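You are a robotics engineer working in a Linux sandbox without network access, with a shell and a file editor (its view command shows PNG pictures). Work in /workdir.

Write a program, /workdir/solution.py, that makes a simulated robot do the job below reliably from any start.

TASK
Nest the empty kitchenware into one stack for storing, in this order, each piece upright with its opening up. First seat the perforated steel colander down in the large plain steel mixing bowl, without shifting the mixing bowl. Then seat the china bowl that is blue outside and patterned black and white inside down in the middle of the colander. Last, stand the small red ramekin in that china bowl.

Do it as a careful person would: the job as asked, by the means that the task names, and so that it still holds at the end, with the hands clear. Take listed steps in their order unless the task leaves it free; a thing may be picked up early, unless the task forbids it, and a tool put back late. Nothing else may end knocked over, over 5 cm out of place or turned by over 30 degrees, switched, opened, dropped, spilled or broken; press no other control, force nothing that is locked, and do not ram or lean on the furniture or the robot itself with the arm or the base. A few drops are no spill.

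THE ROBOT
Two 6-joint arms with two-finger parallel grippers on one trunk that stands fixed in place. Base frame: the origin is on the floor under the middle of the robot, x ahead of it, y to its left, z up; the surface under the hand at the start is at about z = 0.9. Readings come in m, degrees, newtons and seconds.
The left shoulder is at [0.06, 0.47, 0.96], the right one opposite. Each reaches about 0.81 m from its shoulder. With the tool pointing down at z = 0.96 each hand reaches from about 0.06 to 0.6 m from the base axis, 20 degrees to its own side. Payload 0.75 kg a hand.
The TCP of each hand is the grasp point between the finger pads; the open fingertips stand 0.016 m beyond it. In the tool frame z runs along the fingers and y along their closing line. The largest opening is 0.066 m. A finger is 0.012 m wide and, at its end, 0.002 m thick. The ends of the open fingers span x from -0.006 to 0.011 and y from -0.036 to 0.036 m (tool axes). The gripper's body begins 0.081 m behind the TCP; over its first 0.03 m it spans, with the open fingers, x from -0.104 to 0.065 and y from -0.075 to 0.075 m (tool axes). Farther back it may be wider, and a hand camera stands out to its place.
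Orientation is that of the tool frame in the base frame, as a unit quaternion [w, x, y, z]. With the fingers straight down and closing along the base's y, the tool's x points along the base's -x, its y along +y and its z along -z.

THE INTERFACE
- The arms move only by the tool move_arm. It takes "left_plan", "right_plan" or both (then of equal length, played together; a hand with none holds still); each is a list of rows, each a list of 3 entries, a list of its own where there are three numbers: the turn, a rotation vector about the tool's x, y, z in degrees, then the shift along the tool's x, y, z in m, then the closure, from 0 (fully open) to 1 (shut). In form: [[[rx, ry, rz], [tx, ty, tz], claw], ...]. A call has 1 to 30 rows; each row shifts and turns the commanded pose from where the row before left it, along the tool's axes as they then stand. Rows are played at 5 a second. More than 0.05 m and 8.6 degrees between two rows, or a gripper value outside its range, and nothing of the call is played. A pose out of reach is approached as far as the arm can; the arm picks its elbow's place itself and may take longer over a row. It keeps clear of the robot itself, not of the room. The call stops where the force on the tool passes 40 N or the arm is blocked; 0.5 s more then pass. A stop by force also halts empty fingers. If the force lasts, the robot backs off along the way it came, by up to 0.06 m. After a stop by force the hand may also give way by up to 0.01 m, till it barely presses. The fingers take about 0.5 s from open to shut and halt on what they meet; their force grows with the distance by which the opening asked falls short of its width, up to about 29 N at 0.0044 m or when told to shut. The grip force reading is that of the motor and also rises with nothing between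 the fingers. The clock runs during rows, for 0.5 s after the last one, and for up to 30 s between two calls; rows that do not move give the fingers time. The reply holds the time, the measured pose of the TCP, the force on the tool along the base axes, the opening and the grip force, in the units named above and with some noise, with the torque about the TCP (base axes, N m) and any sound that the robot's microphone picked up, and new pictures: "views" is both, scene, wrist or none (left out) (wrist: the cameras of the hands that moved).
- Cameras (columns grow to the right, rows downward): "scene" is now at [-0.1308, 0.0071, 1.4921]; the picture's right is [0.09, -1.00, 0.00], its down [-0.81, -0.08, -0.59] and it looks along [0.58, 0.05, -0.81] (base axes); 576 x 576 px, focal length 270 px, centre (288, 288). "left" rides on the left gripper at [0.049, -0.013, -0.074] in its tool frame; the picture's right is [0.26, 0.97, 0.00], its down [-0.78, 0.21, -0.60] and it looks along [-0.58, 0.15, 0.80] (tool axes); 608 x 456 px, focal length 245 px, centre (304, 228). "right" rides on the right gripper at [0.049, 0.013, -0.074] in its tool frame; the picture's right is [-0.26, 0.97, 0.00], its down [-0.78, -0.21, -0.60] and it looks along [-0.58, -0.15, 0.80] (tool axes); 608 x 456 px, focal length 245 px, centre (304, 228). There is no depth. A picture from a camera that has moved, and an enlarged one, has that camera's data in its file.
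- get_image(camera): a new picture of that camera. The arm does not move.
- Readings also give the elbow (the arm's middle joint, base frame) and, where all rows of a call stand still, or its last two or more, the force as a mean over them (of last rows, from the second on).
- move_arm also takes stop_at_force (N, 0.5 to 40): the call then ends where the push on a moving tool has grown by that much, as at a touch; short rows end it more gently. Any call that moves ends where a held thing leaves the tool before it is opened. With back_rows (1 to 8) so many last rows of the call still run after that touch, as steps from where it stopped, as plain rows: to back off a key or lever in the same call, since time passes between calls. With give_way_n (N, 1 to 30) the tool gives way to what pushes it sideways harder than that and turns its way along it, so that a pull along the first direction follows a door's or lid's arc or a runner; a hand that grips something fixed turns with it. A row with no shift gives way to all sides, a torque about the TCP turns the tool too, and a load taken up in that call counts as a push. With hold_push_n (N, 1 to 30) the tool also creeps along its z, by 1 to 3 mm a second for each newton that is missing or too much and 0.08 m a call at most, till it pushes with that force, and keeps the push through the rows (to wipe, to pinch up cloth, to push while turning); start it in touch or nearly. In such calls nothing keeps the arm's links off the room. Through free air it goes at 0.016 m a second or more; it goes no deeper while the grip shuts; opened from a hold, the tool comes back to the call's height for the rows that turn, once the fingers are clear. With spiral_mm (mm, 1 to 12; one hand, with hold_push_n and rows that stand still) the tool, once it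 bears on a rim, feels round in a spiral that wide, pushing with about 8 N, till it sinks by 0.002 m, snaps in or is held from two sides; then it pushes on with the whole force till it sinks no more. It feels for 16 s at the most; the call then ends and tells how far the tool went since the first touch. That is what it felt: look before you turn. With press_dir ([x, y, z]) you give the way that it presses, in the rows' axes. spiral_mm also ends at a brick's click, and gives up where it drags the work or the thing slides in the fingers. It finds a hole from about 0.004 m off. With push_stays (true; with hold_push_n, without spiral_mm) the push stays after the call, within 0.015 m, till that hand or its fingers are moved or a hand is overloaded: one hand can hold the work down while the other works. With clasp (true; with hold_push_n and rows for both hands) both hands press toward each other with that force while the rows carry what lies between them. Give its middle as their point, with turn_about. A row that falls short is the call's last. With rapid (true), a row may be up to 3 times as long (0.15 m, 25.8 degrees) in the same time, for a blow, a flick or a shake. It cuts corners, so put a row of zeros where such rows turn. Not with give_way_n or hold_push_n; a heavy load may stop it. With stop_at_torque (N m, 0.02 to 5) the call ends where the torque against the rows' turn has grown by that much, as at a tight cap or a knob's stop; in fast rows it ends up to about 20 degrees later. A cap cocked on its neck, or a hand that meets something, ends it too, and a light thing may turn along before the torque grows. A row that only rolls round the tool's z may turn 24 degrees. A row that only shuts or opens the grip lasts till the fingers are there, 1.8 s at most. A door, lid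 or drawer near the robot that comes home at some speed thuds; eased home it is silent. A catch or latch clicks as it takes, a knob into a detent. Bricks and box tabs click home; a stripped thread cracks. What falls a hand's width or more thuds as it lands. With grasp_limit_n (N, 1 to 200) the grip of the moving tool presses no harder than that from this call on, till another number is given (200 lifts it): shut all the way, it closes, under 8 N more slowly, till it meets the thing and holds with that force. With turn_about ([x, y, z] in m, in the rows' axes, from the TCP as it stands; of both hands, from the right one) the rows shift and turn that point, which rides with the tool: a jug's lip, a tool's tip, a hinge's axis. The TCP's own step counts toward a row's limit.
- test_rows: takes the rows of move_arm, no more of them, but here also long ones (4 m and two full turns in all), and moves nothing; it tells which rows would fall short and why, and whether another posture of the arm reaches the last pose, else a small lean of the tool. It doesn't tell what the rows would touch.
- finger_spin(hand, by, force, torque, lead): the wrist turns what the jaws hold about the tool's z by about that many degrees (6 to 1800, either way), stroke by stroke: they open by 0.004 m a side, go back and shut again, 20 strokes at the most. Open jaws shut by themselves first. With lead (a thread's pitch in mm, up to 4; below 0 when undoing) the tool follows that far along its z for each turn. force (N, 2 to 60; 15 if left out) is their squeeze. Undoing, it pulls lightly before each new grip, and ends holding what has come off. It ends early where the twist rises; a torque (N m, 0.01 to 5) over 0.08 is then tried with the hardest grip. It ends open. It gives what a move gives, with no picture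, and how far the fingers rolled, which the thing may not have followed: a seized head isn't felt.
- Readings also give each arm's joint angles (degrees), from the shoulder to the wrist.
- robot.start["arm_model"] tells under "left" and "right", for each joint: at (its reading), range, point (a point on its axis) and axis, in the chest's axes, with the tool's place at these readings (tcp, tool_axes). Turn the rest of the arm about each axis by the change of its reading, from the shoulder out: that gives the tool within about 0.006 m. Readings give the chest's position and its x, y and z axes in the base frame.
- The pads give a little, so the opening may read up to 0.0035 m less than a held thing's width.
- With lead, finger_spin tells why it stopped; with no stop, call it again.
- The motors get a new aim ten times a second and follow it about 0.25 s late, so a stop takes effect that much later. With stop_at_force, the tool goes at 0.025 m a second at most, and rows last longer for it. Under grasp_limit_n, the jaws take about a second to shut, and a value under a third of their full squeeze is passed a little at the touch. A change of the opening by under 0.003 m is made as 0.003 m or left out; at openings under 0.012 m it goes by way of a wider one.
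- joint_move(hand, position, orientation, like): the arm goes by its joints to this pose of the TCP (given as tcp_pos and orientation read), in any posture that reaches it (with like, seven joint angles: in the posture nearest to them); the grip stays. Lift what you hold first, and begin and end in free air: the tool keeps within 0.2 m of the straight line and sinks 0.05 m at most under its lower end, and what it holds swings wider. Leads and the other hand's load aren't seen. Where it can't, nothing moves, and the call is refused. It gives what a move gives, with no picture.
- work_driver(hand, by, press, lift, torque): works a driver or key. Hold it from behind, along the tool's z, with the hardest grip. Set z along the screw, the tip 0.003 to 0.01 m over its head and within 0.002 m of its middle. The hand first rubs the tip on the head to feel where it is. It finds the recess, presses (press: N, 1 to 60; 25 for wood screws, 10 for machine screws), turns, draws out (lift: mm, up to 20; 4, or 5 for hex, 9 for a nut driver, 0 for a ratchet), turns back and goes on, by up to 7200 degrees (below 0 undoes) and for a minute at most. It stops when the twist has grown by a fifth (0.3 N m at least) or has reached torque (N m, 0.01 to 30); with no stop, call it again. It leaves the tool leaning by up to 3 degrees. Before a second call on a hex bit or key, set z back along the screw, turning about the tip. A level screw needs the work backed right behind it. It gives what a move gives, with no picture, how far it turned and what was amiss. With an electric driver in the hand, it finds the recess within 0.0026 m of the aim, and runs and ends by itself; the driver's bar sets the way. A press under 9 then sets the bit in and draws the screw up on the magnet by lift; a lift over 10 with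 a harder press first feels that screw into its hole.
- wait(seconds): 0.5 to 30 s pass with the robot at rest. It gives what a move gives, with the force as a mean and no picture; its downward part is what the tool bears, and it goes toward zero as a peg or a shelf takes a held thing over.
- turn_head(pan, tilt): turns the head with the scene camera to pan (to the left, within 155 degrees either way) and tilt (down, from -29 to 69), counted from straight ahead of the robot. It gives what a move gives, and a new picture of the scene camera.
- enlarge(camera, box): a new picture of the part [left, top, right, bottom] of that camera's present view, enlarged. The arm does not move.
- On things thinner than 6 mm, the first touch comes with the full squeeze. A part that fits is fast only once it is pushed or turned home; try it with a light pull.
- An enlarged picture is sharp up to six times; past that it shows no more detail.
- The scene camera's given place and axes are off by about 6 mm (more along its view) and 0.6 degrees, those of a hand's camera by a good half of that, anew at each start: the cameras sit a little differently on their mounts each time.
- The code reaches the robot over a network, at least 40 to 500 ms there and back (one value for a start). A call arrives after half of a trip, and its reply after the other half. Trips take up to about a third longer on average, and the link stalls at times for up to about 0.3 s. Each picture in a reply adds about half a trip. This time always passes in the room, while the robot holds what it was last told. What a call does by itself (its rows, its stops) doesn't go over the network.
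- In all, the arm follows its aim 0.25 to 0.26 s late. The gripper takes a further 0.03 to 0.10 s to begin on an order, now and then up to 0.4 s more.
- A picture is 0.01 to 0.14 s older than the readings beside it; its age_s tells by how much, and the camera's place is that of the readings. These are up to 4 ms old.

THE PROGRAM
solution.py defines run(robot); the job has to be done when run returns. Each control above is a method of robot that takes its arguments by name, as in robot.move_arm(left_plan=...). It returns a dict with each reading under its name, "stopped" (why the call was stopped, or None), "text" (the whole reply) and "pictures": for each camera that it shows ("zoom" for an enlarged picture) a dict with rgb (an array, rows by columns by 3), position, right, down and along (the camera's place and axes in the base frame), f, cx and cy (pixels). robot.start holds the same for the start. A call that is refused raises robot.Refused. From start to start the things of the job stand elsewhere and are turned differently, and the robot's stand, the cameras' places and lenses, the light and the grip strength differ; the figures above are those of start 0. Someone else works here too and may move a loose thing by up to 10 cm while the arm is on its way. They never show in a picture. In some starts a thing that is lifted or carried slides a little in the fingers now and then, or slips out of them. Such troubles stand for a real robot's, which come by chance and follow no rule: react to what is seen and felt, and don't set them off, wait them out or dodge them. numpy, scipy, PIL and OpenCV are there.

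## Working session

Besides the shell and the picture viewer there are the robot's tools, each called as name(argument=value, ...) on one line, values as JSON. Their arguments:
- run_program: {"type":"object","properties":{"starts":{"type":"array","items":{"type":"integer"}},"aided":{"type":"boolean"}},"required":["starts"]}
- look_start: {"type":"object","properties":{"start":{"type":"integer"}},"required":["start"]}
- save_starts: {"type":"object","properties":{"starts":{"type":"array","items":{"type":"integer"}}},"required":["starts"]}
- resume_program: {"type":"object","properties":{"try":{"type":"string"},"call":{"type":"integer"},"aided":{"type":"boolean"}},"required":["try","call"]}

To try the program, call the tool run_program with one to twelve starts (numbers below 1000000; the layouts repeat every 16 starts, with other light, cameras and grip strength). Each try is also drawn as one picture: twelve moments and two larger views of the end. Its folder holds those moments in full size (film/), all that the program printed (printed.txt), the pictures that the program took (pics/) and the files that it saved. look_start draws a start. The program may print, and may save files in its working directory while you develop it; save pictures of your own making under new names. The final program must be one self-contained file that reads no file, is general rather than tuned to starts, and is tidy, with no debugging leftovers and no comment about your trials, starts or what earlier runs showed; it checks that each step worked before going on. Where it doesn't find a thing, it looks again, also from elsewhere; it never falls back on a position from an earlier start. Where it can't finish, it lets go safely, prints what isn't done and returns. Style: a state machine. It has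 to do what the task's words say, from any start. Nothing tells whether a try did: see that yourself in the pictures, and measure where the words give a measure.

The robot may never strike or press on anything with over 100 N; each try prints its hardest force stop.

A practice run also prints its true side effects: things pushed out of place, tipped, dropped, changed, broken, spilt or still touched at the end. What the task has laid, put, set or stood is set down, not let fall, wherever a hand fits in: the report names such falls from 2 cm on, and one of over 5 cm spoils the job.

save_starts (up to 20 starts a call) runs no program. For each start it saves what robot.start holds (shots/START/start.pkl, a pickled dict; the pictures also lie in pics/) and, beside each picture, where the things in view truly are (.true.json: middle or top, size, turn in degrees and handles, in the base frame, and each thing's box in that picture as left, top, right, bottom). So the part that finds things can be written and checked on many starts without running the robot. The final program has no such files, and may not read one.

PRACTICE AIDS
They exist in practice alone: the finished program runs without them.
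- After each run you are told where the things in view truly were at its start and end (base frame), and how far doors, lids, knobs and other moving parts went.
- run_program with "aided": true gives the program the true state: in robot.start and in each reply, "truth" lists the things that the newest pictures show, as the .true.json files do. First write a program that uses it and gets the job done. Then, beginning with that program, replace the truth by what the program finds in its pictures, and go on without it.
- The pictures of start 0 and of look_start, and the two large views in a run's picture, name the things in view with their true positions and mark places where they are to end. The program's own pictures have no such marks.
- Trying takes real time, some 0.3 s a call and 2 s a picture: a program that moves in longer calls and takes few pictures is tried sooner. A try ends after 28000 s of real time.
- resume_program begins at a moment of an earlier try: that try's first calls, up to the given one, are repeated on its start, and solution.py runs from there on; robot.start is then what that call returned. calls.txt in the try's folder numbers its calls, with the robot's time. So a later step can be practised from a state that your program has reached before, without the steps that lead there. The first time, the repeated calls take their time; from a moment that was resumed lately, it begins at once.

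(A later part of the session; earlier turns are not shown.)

View /workdir/pics/m0.png

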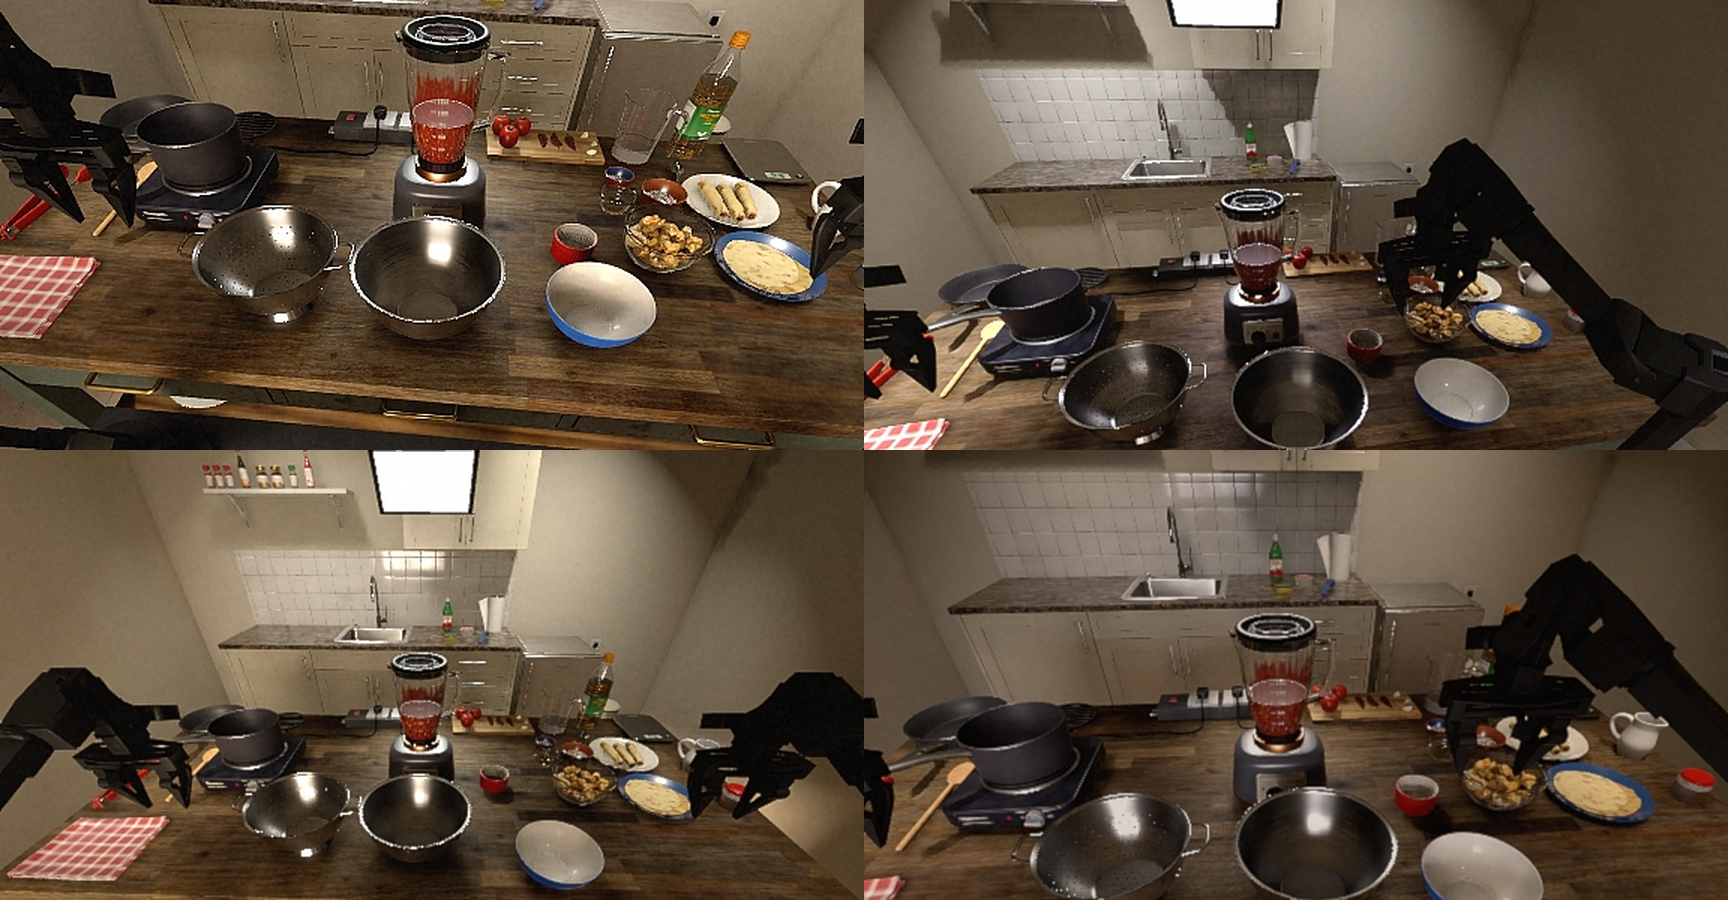

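View /workdir/pics/m1.png

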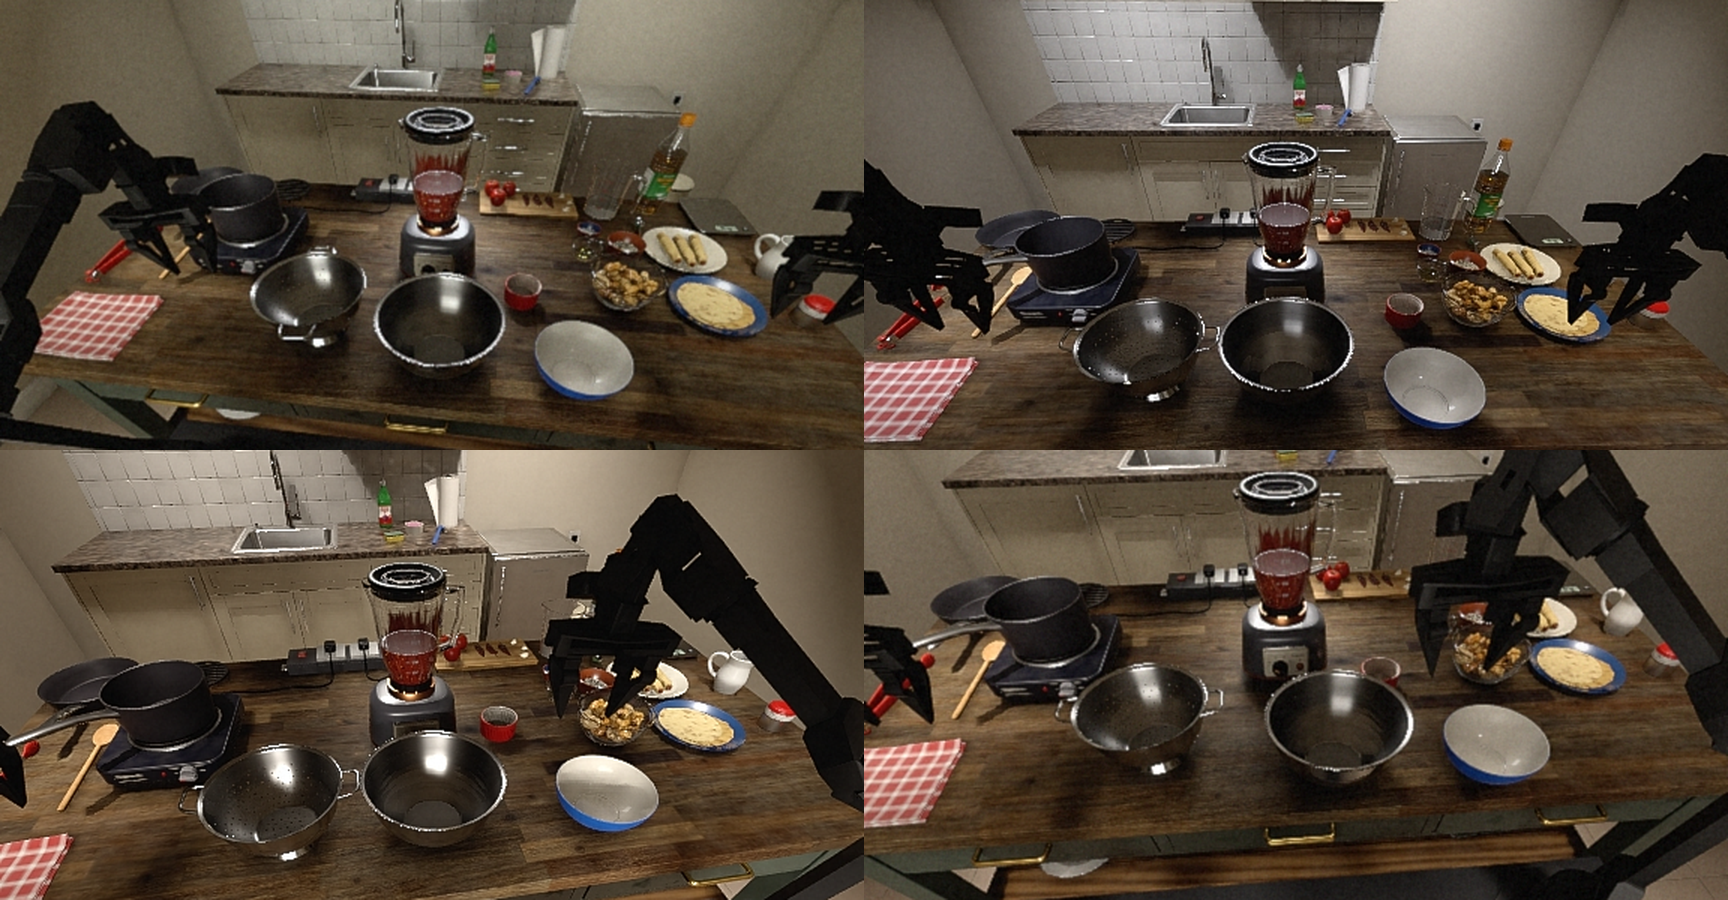

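View /workdir/pics/m2.png

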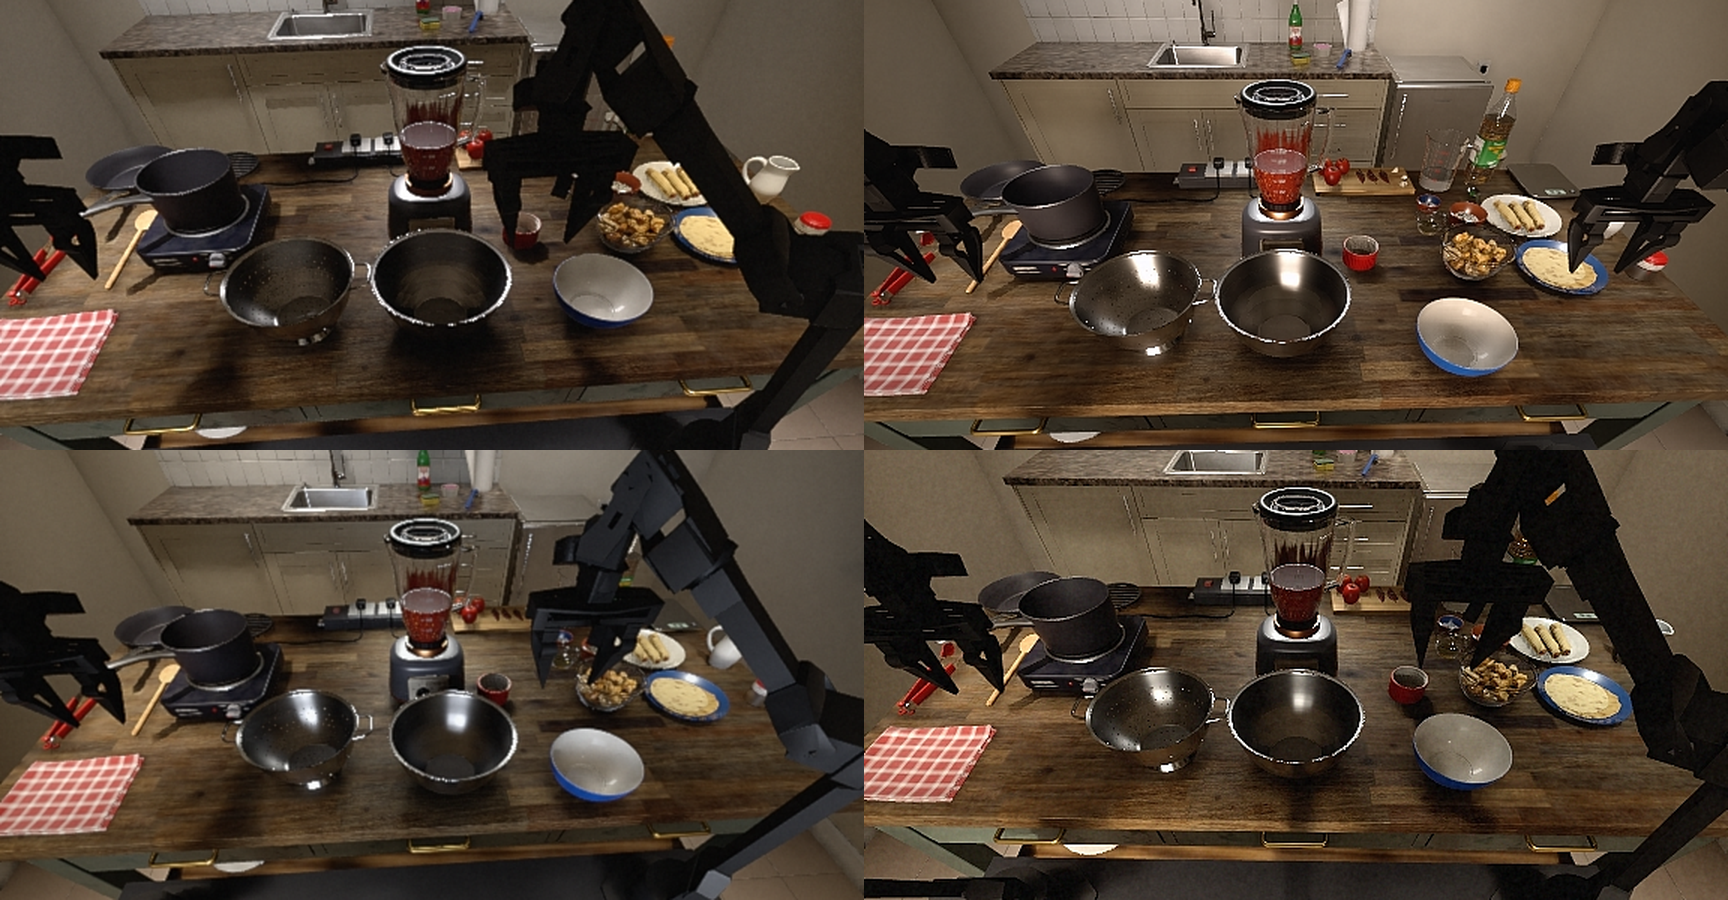

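View /workdir/pics/m3.png

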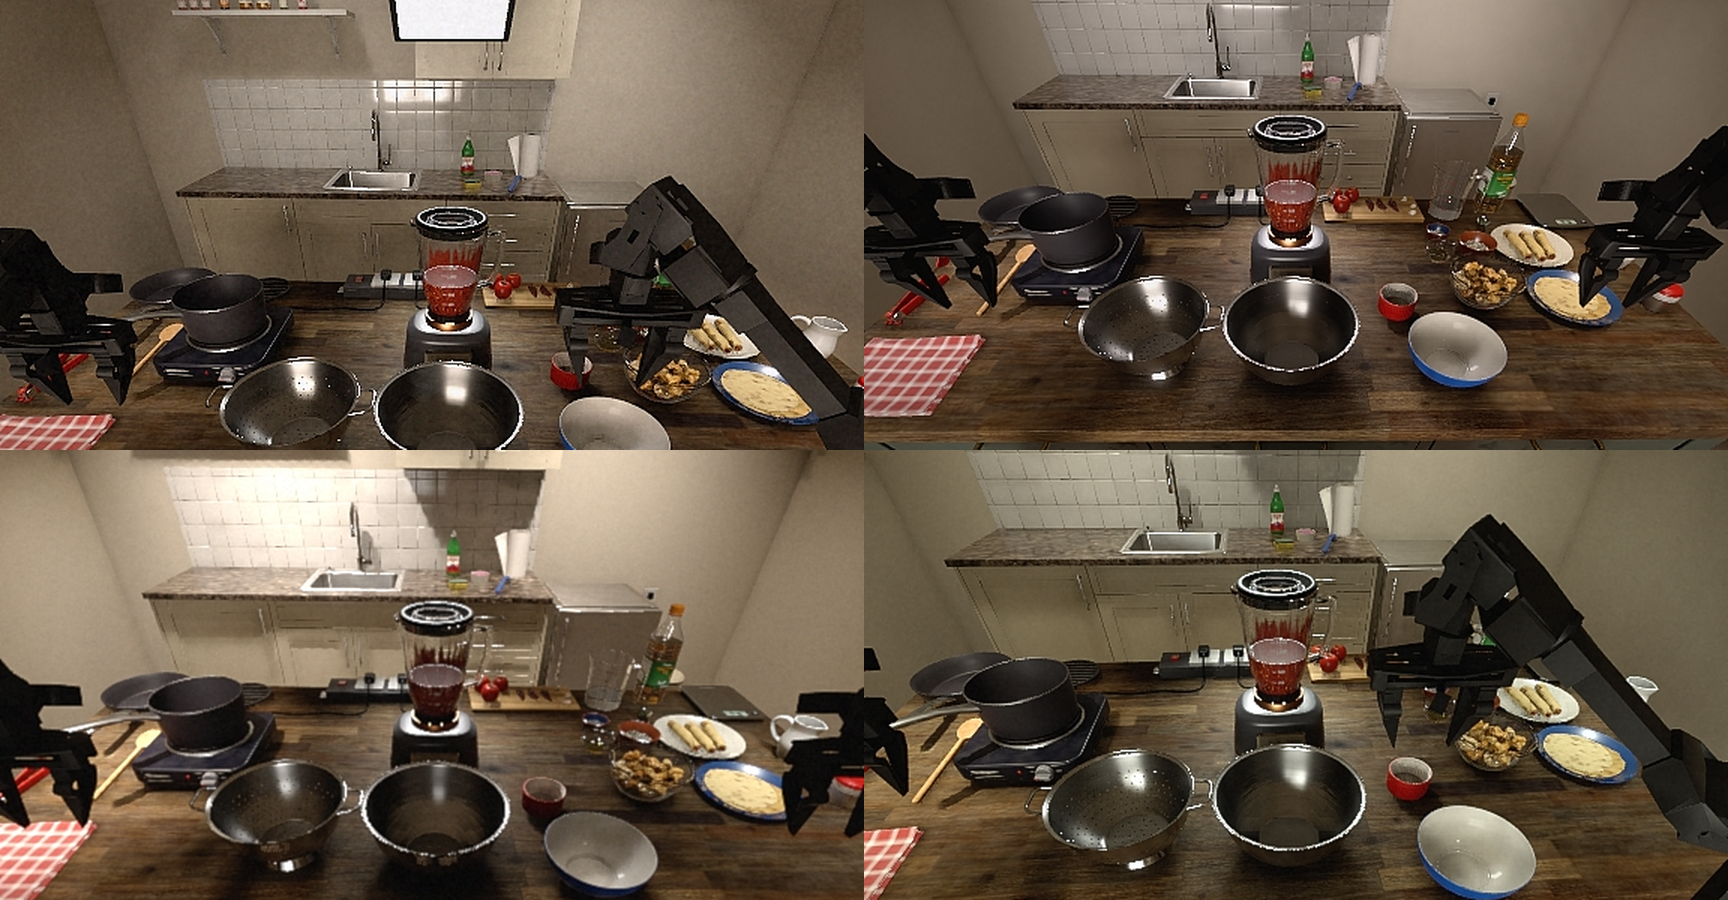

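```bash
mkdir -p /workdir/dev && cd /workdir/dev && cat > lib0.py <<'EOF'
import pickle
import numpy as np
from scipy.spatial.transform import Rotation as Rot
np.set_printoptions(precision=4, suppress=True, linewidth=160)

def quat_R(q):
    return Rot.from_quat([q[1], q[2], q[3], q[0]]).as_matrix()

def unit(v):
    v = np.asarray(v, float)
    return v / np.linalg.norm(v)

def frame(z, y):
    z = unit(z); y = np.asarray(y, float); y = unit(y - z * (y @ z))
    return np.column_stack([np.cross(y, z), y, z])

DOWN = frame([0, 0, -1], [0, 1, 0])

class Rig:
    def __init__(s, robot):
        s.robot = robot
        s.log = []
        s.last = robot.start
        s.rec('start', robot.start)
        s.cmd = {h: s.pose(h) for h in ('left', 'right')}
        s.claw = {'left': 0.0, 'right': 0.0}
    def rec(s, tag, r):
        d = dict(r); d['tag'] = tag
        s.log.append(d)
        if 'left_tcp_pos' in r: s.last = r
        return r
    def save(s):
        pickle.dump(s.log, open('log.pkl', 'wb'))
    def pose(s, h):
        return np.array(s.last[h + '_tcp_pos'], float), quat_R(s.last[h + '_orientation'])
    def rows(s, h, p, R, claw=None, step=0.03, turn=7.0):
        p0, R0 = s.cmd[h]
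        p = np.asarray(p, float)
        rv = Rot.from_matrix(R0.T @ R).as_rotvec()
        n = int(max(1, np.ceil(np.linalg.norm(p - p0) / step), np.ceil(np.degrees(np.linalg.norm(rv)) / turn)))
        if claw is not None: s.claw[h] = claw
        out = []; Rc = R0
        for i in range(n):
            out.append([np.degrees(rv / n).tolist(), (Rc.T @ (p - p0) / n).tolist(), s.claw[h]])
            Rc = Rc @ Rot.from_rotvec(rv / n).as_matrix()
        s.cmd[h] = (p, R)
        return out
    def go(s, h, p, R, claw=None, step=0.03, turn=7.0, still=1, views='none', tag='', **kw):
        rows = s.rows(h, p, R, claw, step, turn) + [[[0, 0, 0], [0, 0, 0], s.claw[h]]] * still
        while rows:
            part, rows = rows[:30], rows[30:]
            r = s.rec(tag, s.robot.move_arm(**{h + '_plan': part}, views='none' if rows else views, **kw))
            if r['stopped']: break
        pm, Rm = s.pose(h)
        print(tag, h, 'cmd', np.asarray(p), 'err', (pm - p) * 1000, 'rot', np.degrees(Rot.from_matrix(Rm @ R.T).as_rotvec()).round(1), 'F', r[h + '_force'], 'T', r[h + '_torque'], 'gap', r[h + '_finger_gap'], r[h + '_grasp_force'], r['stopped'], 't', r['clock'])
        return r
    def zoom(s, pic, P, half, tag, cam='scene'):
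        d = np.asarray(P) - pic['position']
        z = d @ pic['along']
        u = pic['cx'] + pic['f'] * (d @ pic['right']) / z
        v = pic['cy'] + pic['f'] * (d @ pic['down']) / z
        h = half * pic['f'] / z
        H, W = pic['rgb'].shape[:2]
        box = [int(max(0, u - h)), int(max(0, v - h)), int(min(W, u + h)), int(min(H, v + h))]
        r = s.rec(tag, s.robot.enlarge(camera=cam, box=box))
        z = r['pictures']['zoom']
        print(tag, box, z['rgb'].shape, z['f'], z['cx'], z['cy'])
        return r

def truth(r, name):
    for t in r['truth']:
        if t['name'] == name: return t
EOF
cat > e1.py <<'EOF'

def run(robot):
    g = Rig(robot)
    try:
        st = robot.start
        print(type(st['truth']), str(st['truth'])[:300])
        pic = st['pictures']['scene']
        r = g.zoom(pic, [0.41, 0.33, 0.98], 0.18, 'z_col')
        print(r['text']); print(r.keys())
        g.zoom(pic, [0.40, 0.05, 0.98], 0.17, 'z_mix')
        g.zoom(pic, [0.40, -0.253, 0.95], 0.13, 'z_china')
        g.zoom(pic, [0.607, -0.244, 0.92], 0.11, 'z_ram')
        # gripper views
        r = g.go('left', [0.25, 0.2, 1.2], DOWN, tag='l1', views='both')
        print(r['text'])
        r = g.go('left', [0.25, 0.2, 1.2], DOWN, tag='l1b')
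        r = g.go('left', [0.25, 0.2, 1.2], DOWN, tag='l1c')
        # tool horizontal pointing to -y, closing axis across the line of sight
        sight = unit(np.array([0.25, 0.03, 1.2]) - pic['position'])
        R = frame([0, -1, 0], np.cross([0, -1, 0], sight))
        if R[2, 0] > 0: R = frame([0, -1, 0], -R[:, 1])
        r = g.go('left', [0.25, -0.03, 1.2], R, tag='l2', views='both')
        g.zoom(pic, [0.25, 0.05, 1.2], 0.15, 'z_grip_a')
        r = g.go('left', [0.25, -0.03, 1.2], R, claw=1.0, still=4, tag='l3', views='both')
        g.zoom(pic, [0.25, 0.05, 1.2], 0.15, 'z_grip_b')
        R2 = frame([0, -1, 0], sight)
        if R2[2, 0] > 0: R2 = frame([0, -1, 0], -sight)
        r = g.go('left', [0.25, -0.03, 1.2], R2, tag='l4', views='both')
        g.zoom(pic, [0.25, 0.05, 1.2], 0.17, 'z_grip_c')
        r = g.go('left', [0.3, 0.47, 1.2], DOWN, claw=0.0, tag='l5')
        # hand views of the bowls
        r = g.go('left', [0.27, 0.33, 1.16], DOWN, tag='l6', views='wrist')
        r = g.go('left', [0.27, 0.07, 1.16], DOWN, tag='l7', views='wrist')
        r = g.go('right', [0.28, -0.25, 1.12], DOWN, tag='r1', views='wrist')
        r = g.go('right', [0.5, -0.25, 1.06], DOWN, tag='r2', views='wrist')
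    finally:
        g.save()
EOF
cat lib0.py e1.py > ../solution.py
```

```text
(no output)
```

run_program(starts=[0], aided=true)

```text
start 0: the program ran to its end; ended at 30 s after 18 calls; force stops 0; side effects: none; picture: runs/002_start0/film.png
truly, at the start (base frame, m): colander middle [0.41, 0.33, 0.962], turned -90.0 degrees; steel mixing bowl middle [0.4, 0.05, 0.962], turned -90.0 degrees; serving bowl middle [0.4, -0.253, 0.937], turned 10.0 degrees; ramekin middle [0.607, -0.244, 0.923], turned -14.0 degrees; pork rind middle [0.555, -0.425, 0.946], turned -72.0 degrees; pork rind middle [0.581, -0.426, 0.957], turned -104.0 degrees; hot plate knob middle [0.57, 0.537, 0.942], turned to -90.0 degrees (shut -90.0, open 90.0); pork rind middle [0.581, -0.435, 0.939], turned -68.0 degrees; pork rind middle [0.6, -0.479, 0.95], turned -49.0 degrees; pork rind middle [0.587, -0.467, 0.931], turned -36.0 degrees; pork rind middle [0.586, -0.38, 0.934], turned -150.0 degrees; pork rind middle [0.621, -0.443, 0.958], turned 22.0 degrees; pork rind middle [0.604, -0.391, 0.945], turned -147.0 degrees; pork rind middle [0.614, -0.458, 0.941], turned -25.0 degrees; pork rind middle [0.604, -0.414, 0.933], turned -166.0 degrees; pork rind middle [0.608, -0.367, 0.948], turned -142.0 degrees
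truly, at the end (base frame, m): colander middle [0.41, 0.33, 0.962], turned -90.0 degrees; steel mixing bowl middle [0.4, 0.05, 0.962], turned -90.0 degrees; serving bowl middle [0.4, -0.253, 0.937], turned 10.0 degrees; ramekin middle [0.607, -0.244, 0.923], turned -14.0 degrees; pork rind middle [0.608, -0.367, 0.948], turned -142.0 degrees; pork rind middle [0.604, -0.391, 0.945], turned -147.0 degrees; pork rind middle [0.567, -0.41, 0.932], turned -95.0 degrees; pork rind middle [0.555, -0.425, 0.946], turned -72.0 degrees; pork rind middle [0.581, -0.426, 0.957], turned -104.0 degrees; pork rind middle [0.638, -0.372, 0.939], turned 154.0 degrees; pork rind middle [0.652, -0.398, 0.963], turned 115.0 degrees; pork rind middle [0.638, -0.404, 0.944], turned 141.0 degrees; pork rind middle [0.581, -0.435, 0.939], turned -68.0 degrees; large glass bowl middle [0.615, -0.425, 0.938], turned -90.0 degrees; pork rind middle [0.619, -0.43, 0.941], turned 174.0 degrees; pork rind middle [0.621, -0.443, 0.958], turned 22.0 degrees
truly, parts that move: hot plate knob turns from -90 (shut) to 90 (open) degrees: -90 at the start, -90 to -90 on the way, -90 at the end
1  0.1] F [-7.7, 14.3, -16.9] T [-0.35, -0.12, -0.06] gap 0.0659 0.1 None t 3.1
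clock: 3.1
left_tcp_pos: [0.2475, 0.1989, 1.1966]
left_orientation: [0.001, -0.001, 1.0, 0.003]
left_force: [-7.7, 14.3, -16.9]
left_torque: [-0.35, -0.12, -0.06]
left_finger_gap: 0.0659
left_grasp_force: 0.1
left_joint angles: [55.5, 0.8, 0.0, 62.0, -0.3, 117.5, 55.5]
left_elbow: [0.096, 0.4178, 1.259]
right_tcp_pos: [0.3008, -0.4698, 1.1576]
right_orientation: [-0.004, 0.002, 1.0, 0.001]
right_force: [0.8, 0.6, -0.8]
right_torque: [-0.04, -0.21, -0.01]
right_finger_gap: 0.0659
right_grasp_force: 0.1
right_joint angles: [0.0, -19.2, 0.0, 90.8, 0.1, 108.9, 0.1]
right_elbow: [0.0181, -0.47, 1.2629]
left joints allow a turn about the tool's z of: [230.0, -120.0]
chest position: [0.0, 0.0001, 0.9599]
chest axes: [[1.0, 0.0, 0.0], [0.0, 1.0, 0.0], [0.0, 0.0, 1.0]]
head pan, tilt: [5.3, 54.1]
l1b left cmd [0.25 0.2  1.2 ] err [-2.5 -1.2 -3.2] rot [ 0.3 -0.2  0.1] F [-9.0, 13.1, -16.5] T [-0.39, -0.14, -0.08] gap 0.0659 0.1 None t 4.1
l1c left cmd [0.25 0.2  1.2 ] err [-2.5 -1.3 -3. ] rot [ 0.3 -0.2  0.1] F [-7.5, 12.7, -15.4] T [-0.34, -0.1, -0.06] gap 0.0659 0.0 None t 5.0
l2 left cmd [ 0.25 -0.03  1.2 ] err [-1.6 -0.3 -7.2] rot [ 1.1 -0.5  0.4] F [-9.6, 12.0, -4.3] T [0.19, -0.09, 0.32] gap 0.0659 0.1 None t 10.5
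z_grip_a [195, 119, 371, 294] (576, 576, 3) 883.6 304.4 554.7
l3 left cmd [ 0.25 -0.03  1.2 ] err [-1.1 -0.4 -6.2] rot [ 1.  -0.3  0.3] F [-7.8, 11.0, -4.2] T [-0.01, 0.04, 0.21] gap 0.0 22.2 None t 12.6
z_grip_b [195, 119, 371, 294] (576, 576, 3) 883.6 304.4 554.7
l4 left cmd [ 0.25 -0.03  1.2 ] err [-1.5 -0.8 -5. ] rot [ 1.  -0.7  0.2] F [-4.6, 3.7, -0.4] T [0.15, -0.17, 0.18] gap 0.0 22.7 None t 16.1
z_grip_c [184, 107, 383, 306] (576, 576, 3) 781.5 301.0 523.9
l5 left cmd [0.3  0.47 1.2 ] err [-0.5  0.7 -0.5] rot [ 0.  -0.2  0. ] F [-8.3, -1.1, -11.5] T [-0.08, -0.11, -0.01] gap 0.0659 0.1 None t 20.4
l6 left cmd [0.27 0.33 1.16] err [-0.8  1.1  3.8] rot [ 0.  -0.7  0.1] F [2.1, -0.1, 7.8] T [0.11, 0.34, -0.08] gap 0.0659 0.2 None t 22.1
l7 left cmd [0.27 0.07 1.16] err [ 0.5 -0.2 -3.3] rot [ 0.8 -0.3  0. ] F [-9.8, 21.5, -17.4] T [-0.35, -0.05, -0.08] gap 0.0659 0.1 None t 24.7
r1 right cmd [ 0.28 -0.25  1.12] err [ 0.6 -2.6 -1.6] rot [-0.7  0.3  0. ] F [-7.9, -8.7, -8.2] T [-0.29, 0.35, 0.06] gap 0.0659 0.1 None t 27.1
r2 right cmd [ 0.5  -0.25  1.06] err [ 0.9  1.  -1.7] rot [-0.5  0.3 -0.1] F [-24.5, -11.9, -12.3] T [0.19, -0.21, -0.04] gap 0.0659 0.0 None t 29.5
```

```bash
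cd /workdir/runs/002_start0; ls . pics; head -c 1500 printed.txt; cat calls.txt | cut -c1-150 | head -30
```

```text
.:
calls.txt
film
film.png
log.pkl
pics
printed.txt
solution.py

pics:
000_left.json
000_left.png
000_right.json
000_right.png
000_scene.json
000_scene.png
001_zoom.json
001_zoom.png
002_zoom.json
002_zoom.png
003_zoom.json
003_zoom.png
004_zoom.json
004_zoom.png
005_left.json
005_left.png
005_scene.json
005_scene.png
008_left.json
008_left.png
008_scene.json
008_scene.png
009_zoom.json
009_zoom.png
010_left.json
010_left.png
010_scene.json
010_scene.png
011_zoom.json
011_zoom.png
012_left.json
012_left.png
012_scene.json
012_scene.png
013_zoom.json
013_zoom.png
015_left.json
015_left.png
017_left.json
017_left.png
018_right.json
018_right.png
019_right.json
019_right.png
<class 'list'> [{'name': 'colander', 'centre': [0.41, 0.33, 0.962], 'size': [0.3, 0.236, 0.125], 'yaw': -90.0, 'tilt': 0, 'foot_top_z': [0.9, 1.025], 'handles': [[0.41, 0.183, 1.021], [0.41, 0.477, 1.021]]}, {'name': 'steel mixing bowl', 'centre': [0.4, 0.05, 0.962], 'size': [0.26, 0.256, 0.125], 'yaw': -90.0, 'ti
z_col [125, 165, 255, 295] (576, 576, 3) 1196.2 722.2 545.0
4.43 times; it has an f, cx and cy of its own
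dict_keys(['stopped', 'text', '4.43 times; it has an f, cx and cy of its own', 'truth', 'pictures'])
z_mix [227, 176, 353, 302] (576, 576, 3) 1234.2 278.9 512.0
z_china [353, 207, 449, 302] (576, 576, 3) 1619.9 -390.0 489.0
z_ram [351, 180, 419, 248] (576, 576, 3) 2286.9 -533.6 914.8
l1 left cmd [0.25 0.2  1.2 ] err [-2.5 -1.1 -3.4] rot [ 0.3 -0.1  0.1] F [-7.7, 14.3, -16.9] T [-0.35, -0.12, -0.06] gap 0.0659 0.1 None t 3.1
clock: 3.1
left_tcp_pos: [0.2475, 0.1989, 1.1966]
left_orientation: [0.001, -0.001, 1.0, 0.003]
left_force: [-7.7, 14.3, -16.9]
left_torque: [-0.35, -0.12, -0.06]
left_finger_gap: 0.0659
left_grasp_force: 0.1
left_joint angles: [55.5, 0.8, 0.0, 62.0, -0.3, 117.5, 55.5]
left_elbow: [0.096, 0.4178, 1.259]
right_tcp_pos: [0.3008, -0.4698, 1.1576]
right_orientation: [-0.004, 0.002, 1.0, 0.001]
right_force: [0.8, 0.6, -0.8]
right_torque: [-0.04, -0.21, -0.01]
right_finger_gap: 0.0659
right_grasp_force: 0.1
right_joint angles: [0.0, -19.2, 0.0, 90.8, 0.1, 108.9, 0.1]
right_elbow: [0.0181, -0.47, 1.2629]
left joints allow a turn about the tool's z o1 0.1 s enlarge
2 0.1 s enlarge
3 0.2 s enlarge
4 0.3 s enlarge
5 3.1 s move_arm
6 4.1 s move_arm
7 5.0 s move_arm
8 10.5 s move_arm
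9 10.6 s enlarge
10 12.6 s move_arm
11 12.7 s enlarge
12 16.1 s move_arm
13 16.2 s enlarge
14 20.4 s move_arm
15 22.1 s move_arm
16 24.7 s move_arm
17 27.1 s move_arm
18 29.5 s move_arm
```

```bash
cd /workdir; cat > dev/mont.py <<'EOF'
import sys
from PIL import Image
import numpy as np
def mont(files, out, cols=2, gamma=1.0, scale=1.0):
    ims=[Image.open(f).convert('RGB') if isinstance(f,str) else Image.fromarray(f) for f in files]
    if scale!=1: ims=[i.resize((int(i.width*scale),int(i.height*scale)),Image.LANCZOS) for i in ims]
    w=max(i.width for i in ims); h=max(i.height for i in ims)
    rows=(len(ims)+cols-1)//cols
    W=Image.new('RGB',(w*cols,h*rows))
    for k,i in enumerate(ims): W.paste(i,((k%cols)*w,(k//cols)*h))
    a=(255*(np.asarray(W)/255.)**gamma).astype(np.uint8)
    Image.fromarray(a).save(out)
if __name__=='__main__':
    mont(sys.argv[5:],sys.argv[1],int(sys.argv[2]),float(sys.argv[3]),float(sys.argv[4]))
EOF
P=runs/002_start0/pics; python3 dev/mont.py pics/a.png 2 1 1 $P/00[1-4]_zoom.png; python3 dev/mont.py pics/b.png 3 0.5 1 $P/009_zoom.png $P/011_zoom.png $P/013_zoom.png;  python3 dev/mont.py pics/c.png 2 0.8 1 $P/015_left.png $P/017_left.png $P/018_right.png $P/019_right.png
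```

```text
(no output)
```

View /workdir/pics/a.png

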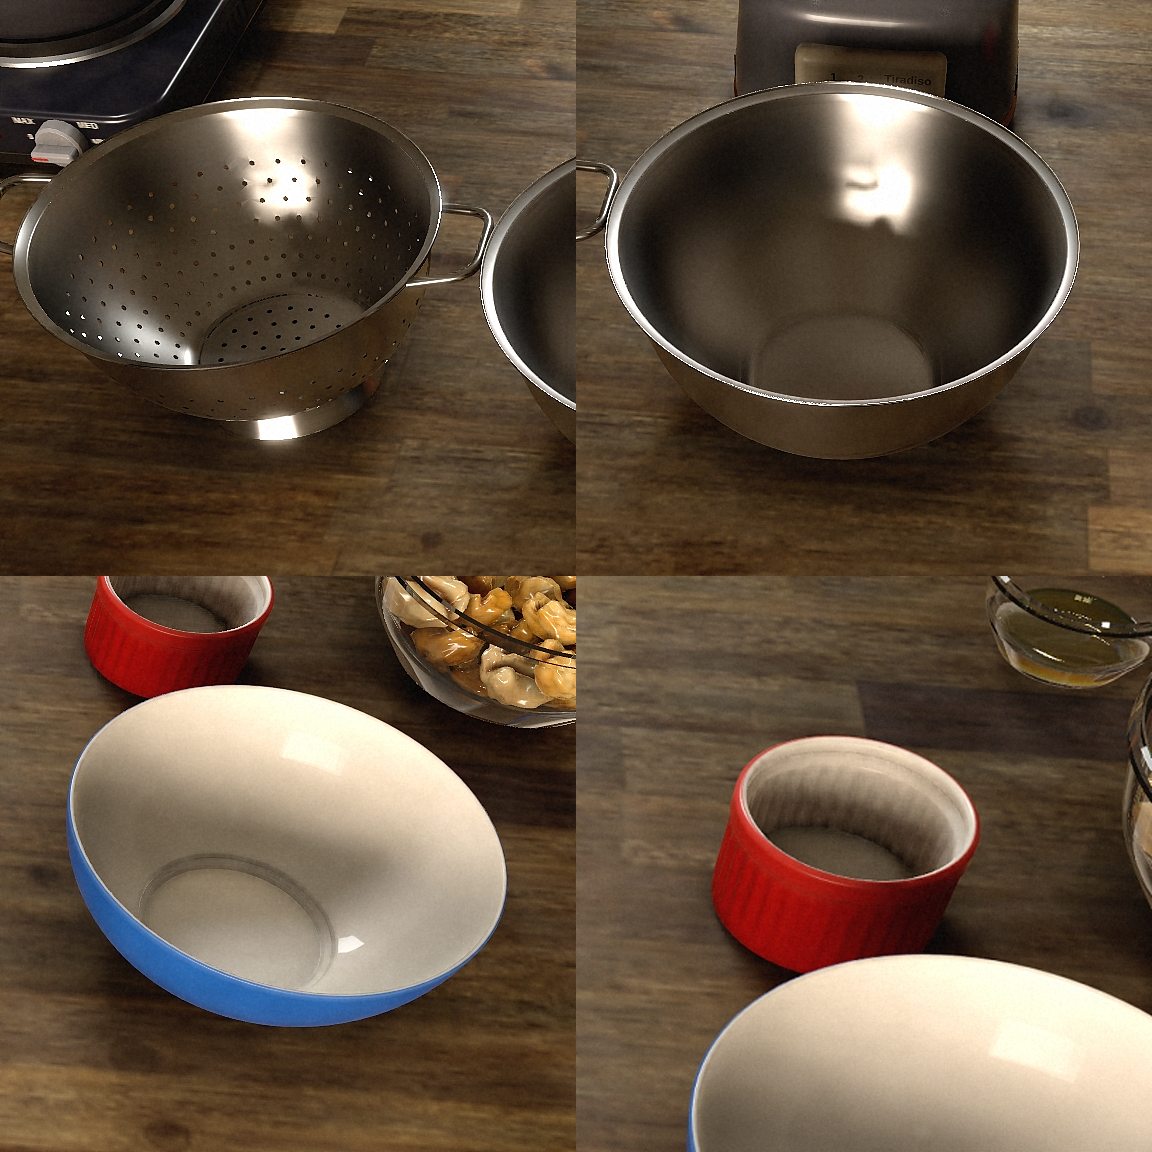

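View /workdir/pics/b.png

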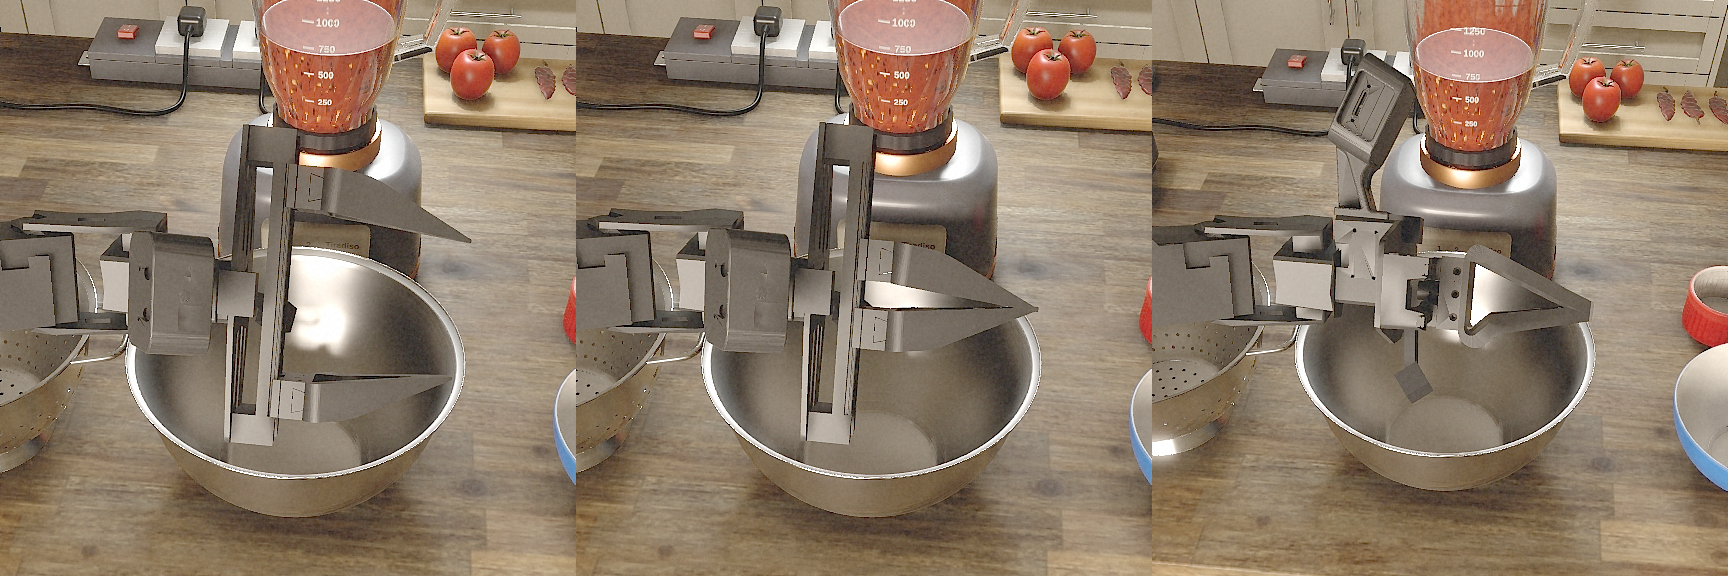

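View /workdir/pics/c.png

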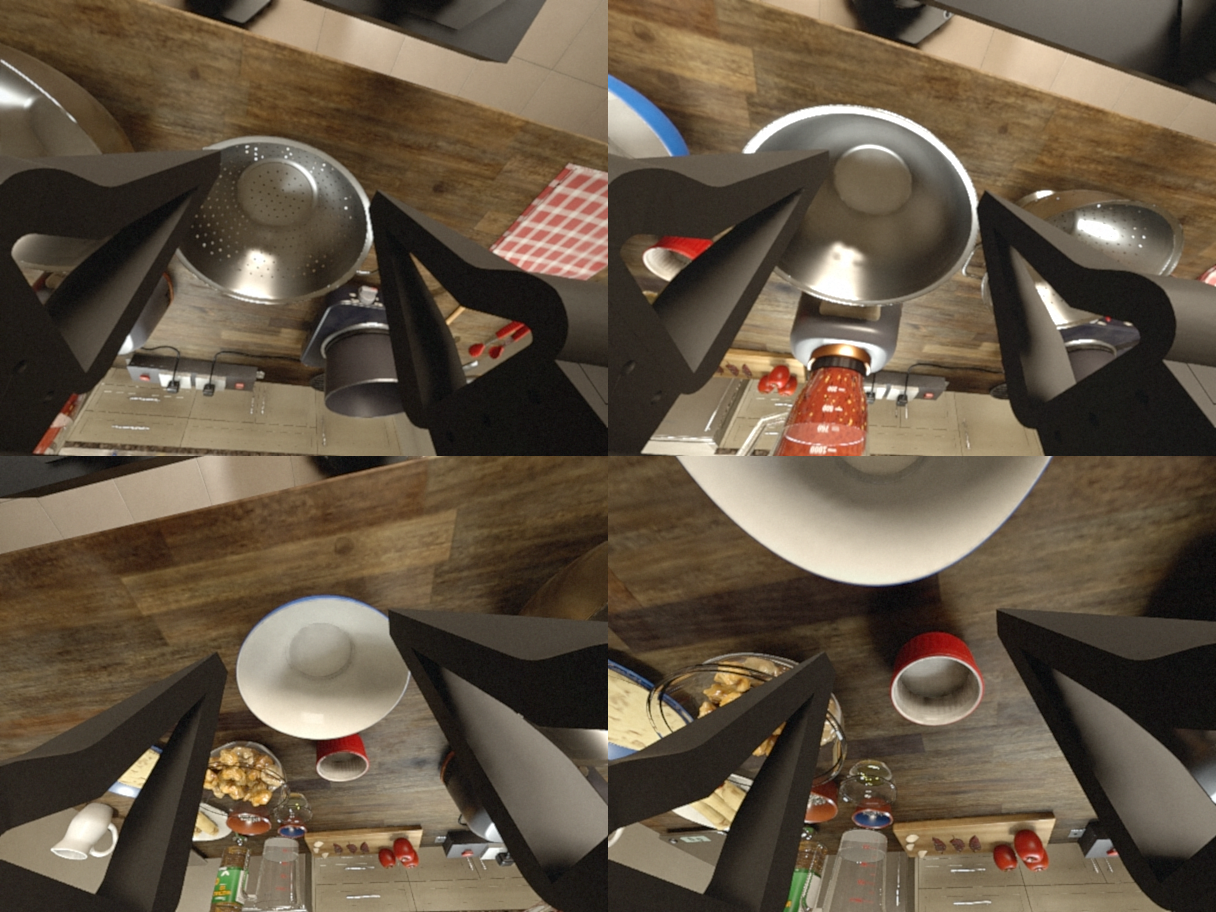

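```bash
cd /workdir; cat > dev/tools.py <<'EOF'
import pickle, json, numpy as np, cv2
from scipy.spatial.transform import Rotation as Rot
from PIL import Image
import sys; sys.path.insert(0,'/workdir/dev')
from mont import mont
np.set_printoptions(precision=4, suppress=True, linewidth=160)
def proj(pic,P):
    d=np.asarray(P)-pic['position']; z=d@pic['along']
    return np.stack([pic['cx']+pic['f']*(d@pic['right'])/z, pic['cy']+pic['f']*(d@pic['down'])/z],-1)
def ray(pic,uv):
    uv=np.asarray(uv,float)
    return pic['along']+((uv[...,0:1]-pic['cx'])*pic['right']+(uv[...,1:2]-pic['cy'])*pic['down'])/pic['f']
def onplane(pic,uv,z):
    r=ray(pic,uv); return pic['position']+r*((z-pic['position'][2])/r[...,2:3])
def rect(pic,c,half,res):
    n=int(2*half/res); a=(np.arange(n)-n/2+.5)*res
    X,Y=np.meshgrid(-a,-a,indexing='ij')
    uv=proj(pic,np.stack([c[0]+X,c[1]+Y,np.full_like(X,c[2])],-1)).astype(np.float32)-0.5
    return cv2.remap(pic['rgb'],uv[...,0],uv[...,1],cv2.INTER_LINEAR)
def circ(c,r,n=180):
    t=np.linspace(0,2*np.pi,n,endpoint=False)
    return np.asarray(c)+r*np.stack([np.cos(t),np.sin(t),0*t],-1)
def draw(im,uv,col,s=1):
    for p in uv:
        if np.isfinite(p).all() and abs(p).max()<1e4: cv2.circle(im,(int((p[0]*s-.5)*16),int((p[1]*s-.5)*16)),8,col,-1,cv2.LINE_AA,4)
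def moved(pic,x):
    R=Rot.from_rotvec(x[3:6]).as_matrix(); p=dict(pic)
    p['position']=pic['position']+x[:3]
    for k in('right','down','along'): p[k]=R@pic[k]
    return p
EOF
cat > dev/t1.py <<'EOF'
from tools import *
from scipy.optimize import least_squares
L={d['tag']:d for d in pickle.load(open('/workdir/runs/002_start0/log.pkl','rb'))}
obj={'z_col':([.41,.33,1.024],.118),'z_mix':([.4,.05,1.023],.129),'z_china':([.4,-.253,.974],.093),'z_ram':([.607,-.244,.945],.0445)}
ims=[]
for k,(c,r) in obj.items():
    pic=L[k]['pictures']['zoom']
    half=r*1.35; res=half*2/600
    im=rect(pic,c,half,res)
    cv2.circle(im,(300,300),int(r/res),(0,255,0),1)
    ims.append(im); print(k,res)
mont(ims,'/workdir/pics/a.png',2,0.8)
EOF
cd dev; python3 t1.py
```

```text
z_col 0.000531
z_mix 0.0005805000000000001
z_china 0.0004185
z_ram 0.00020025000000000002
```

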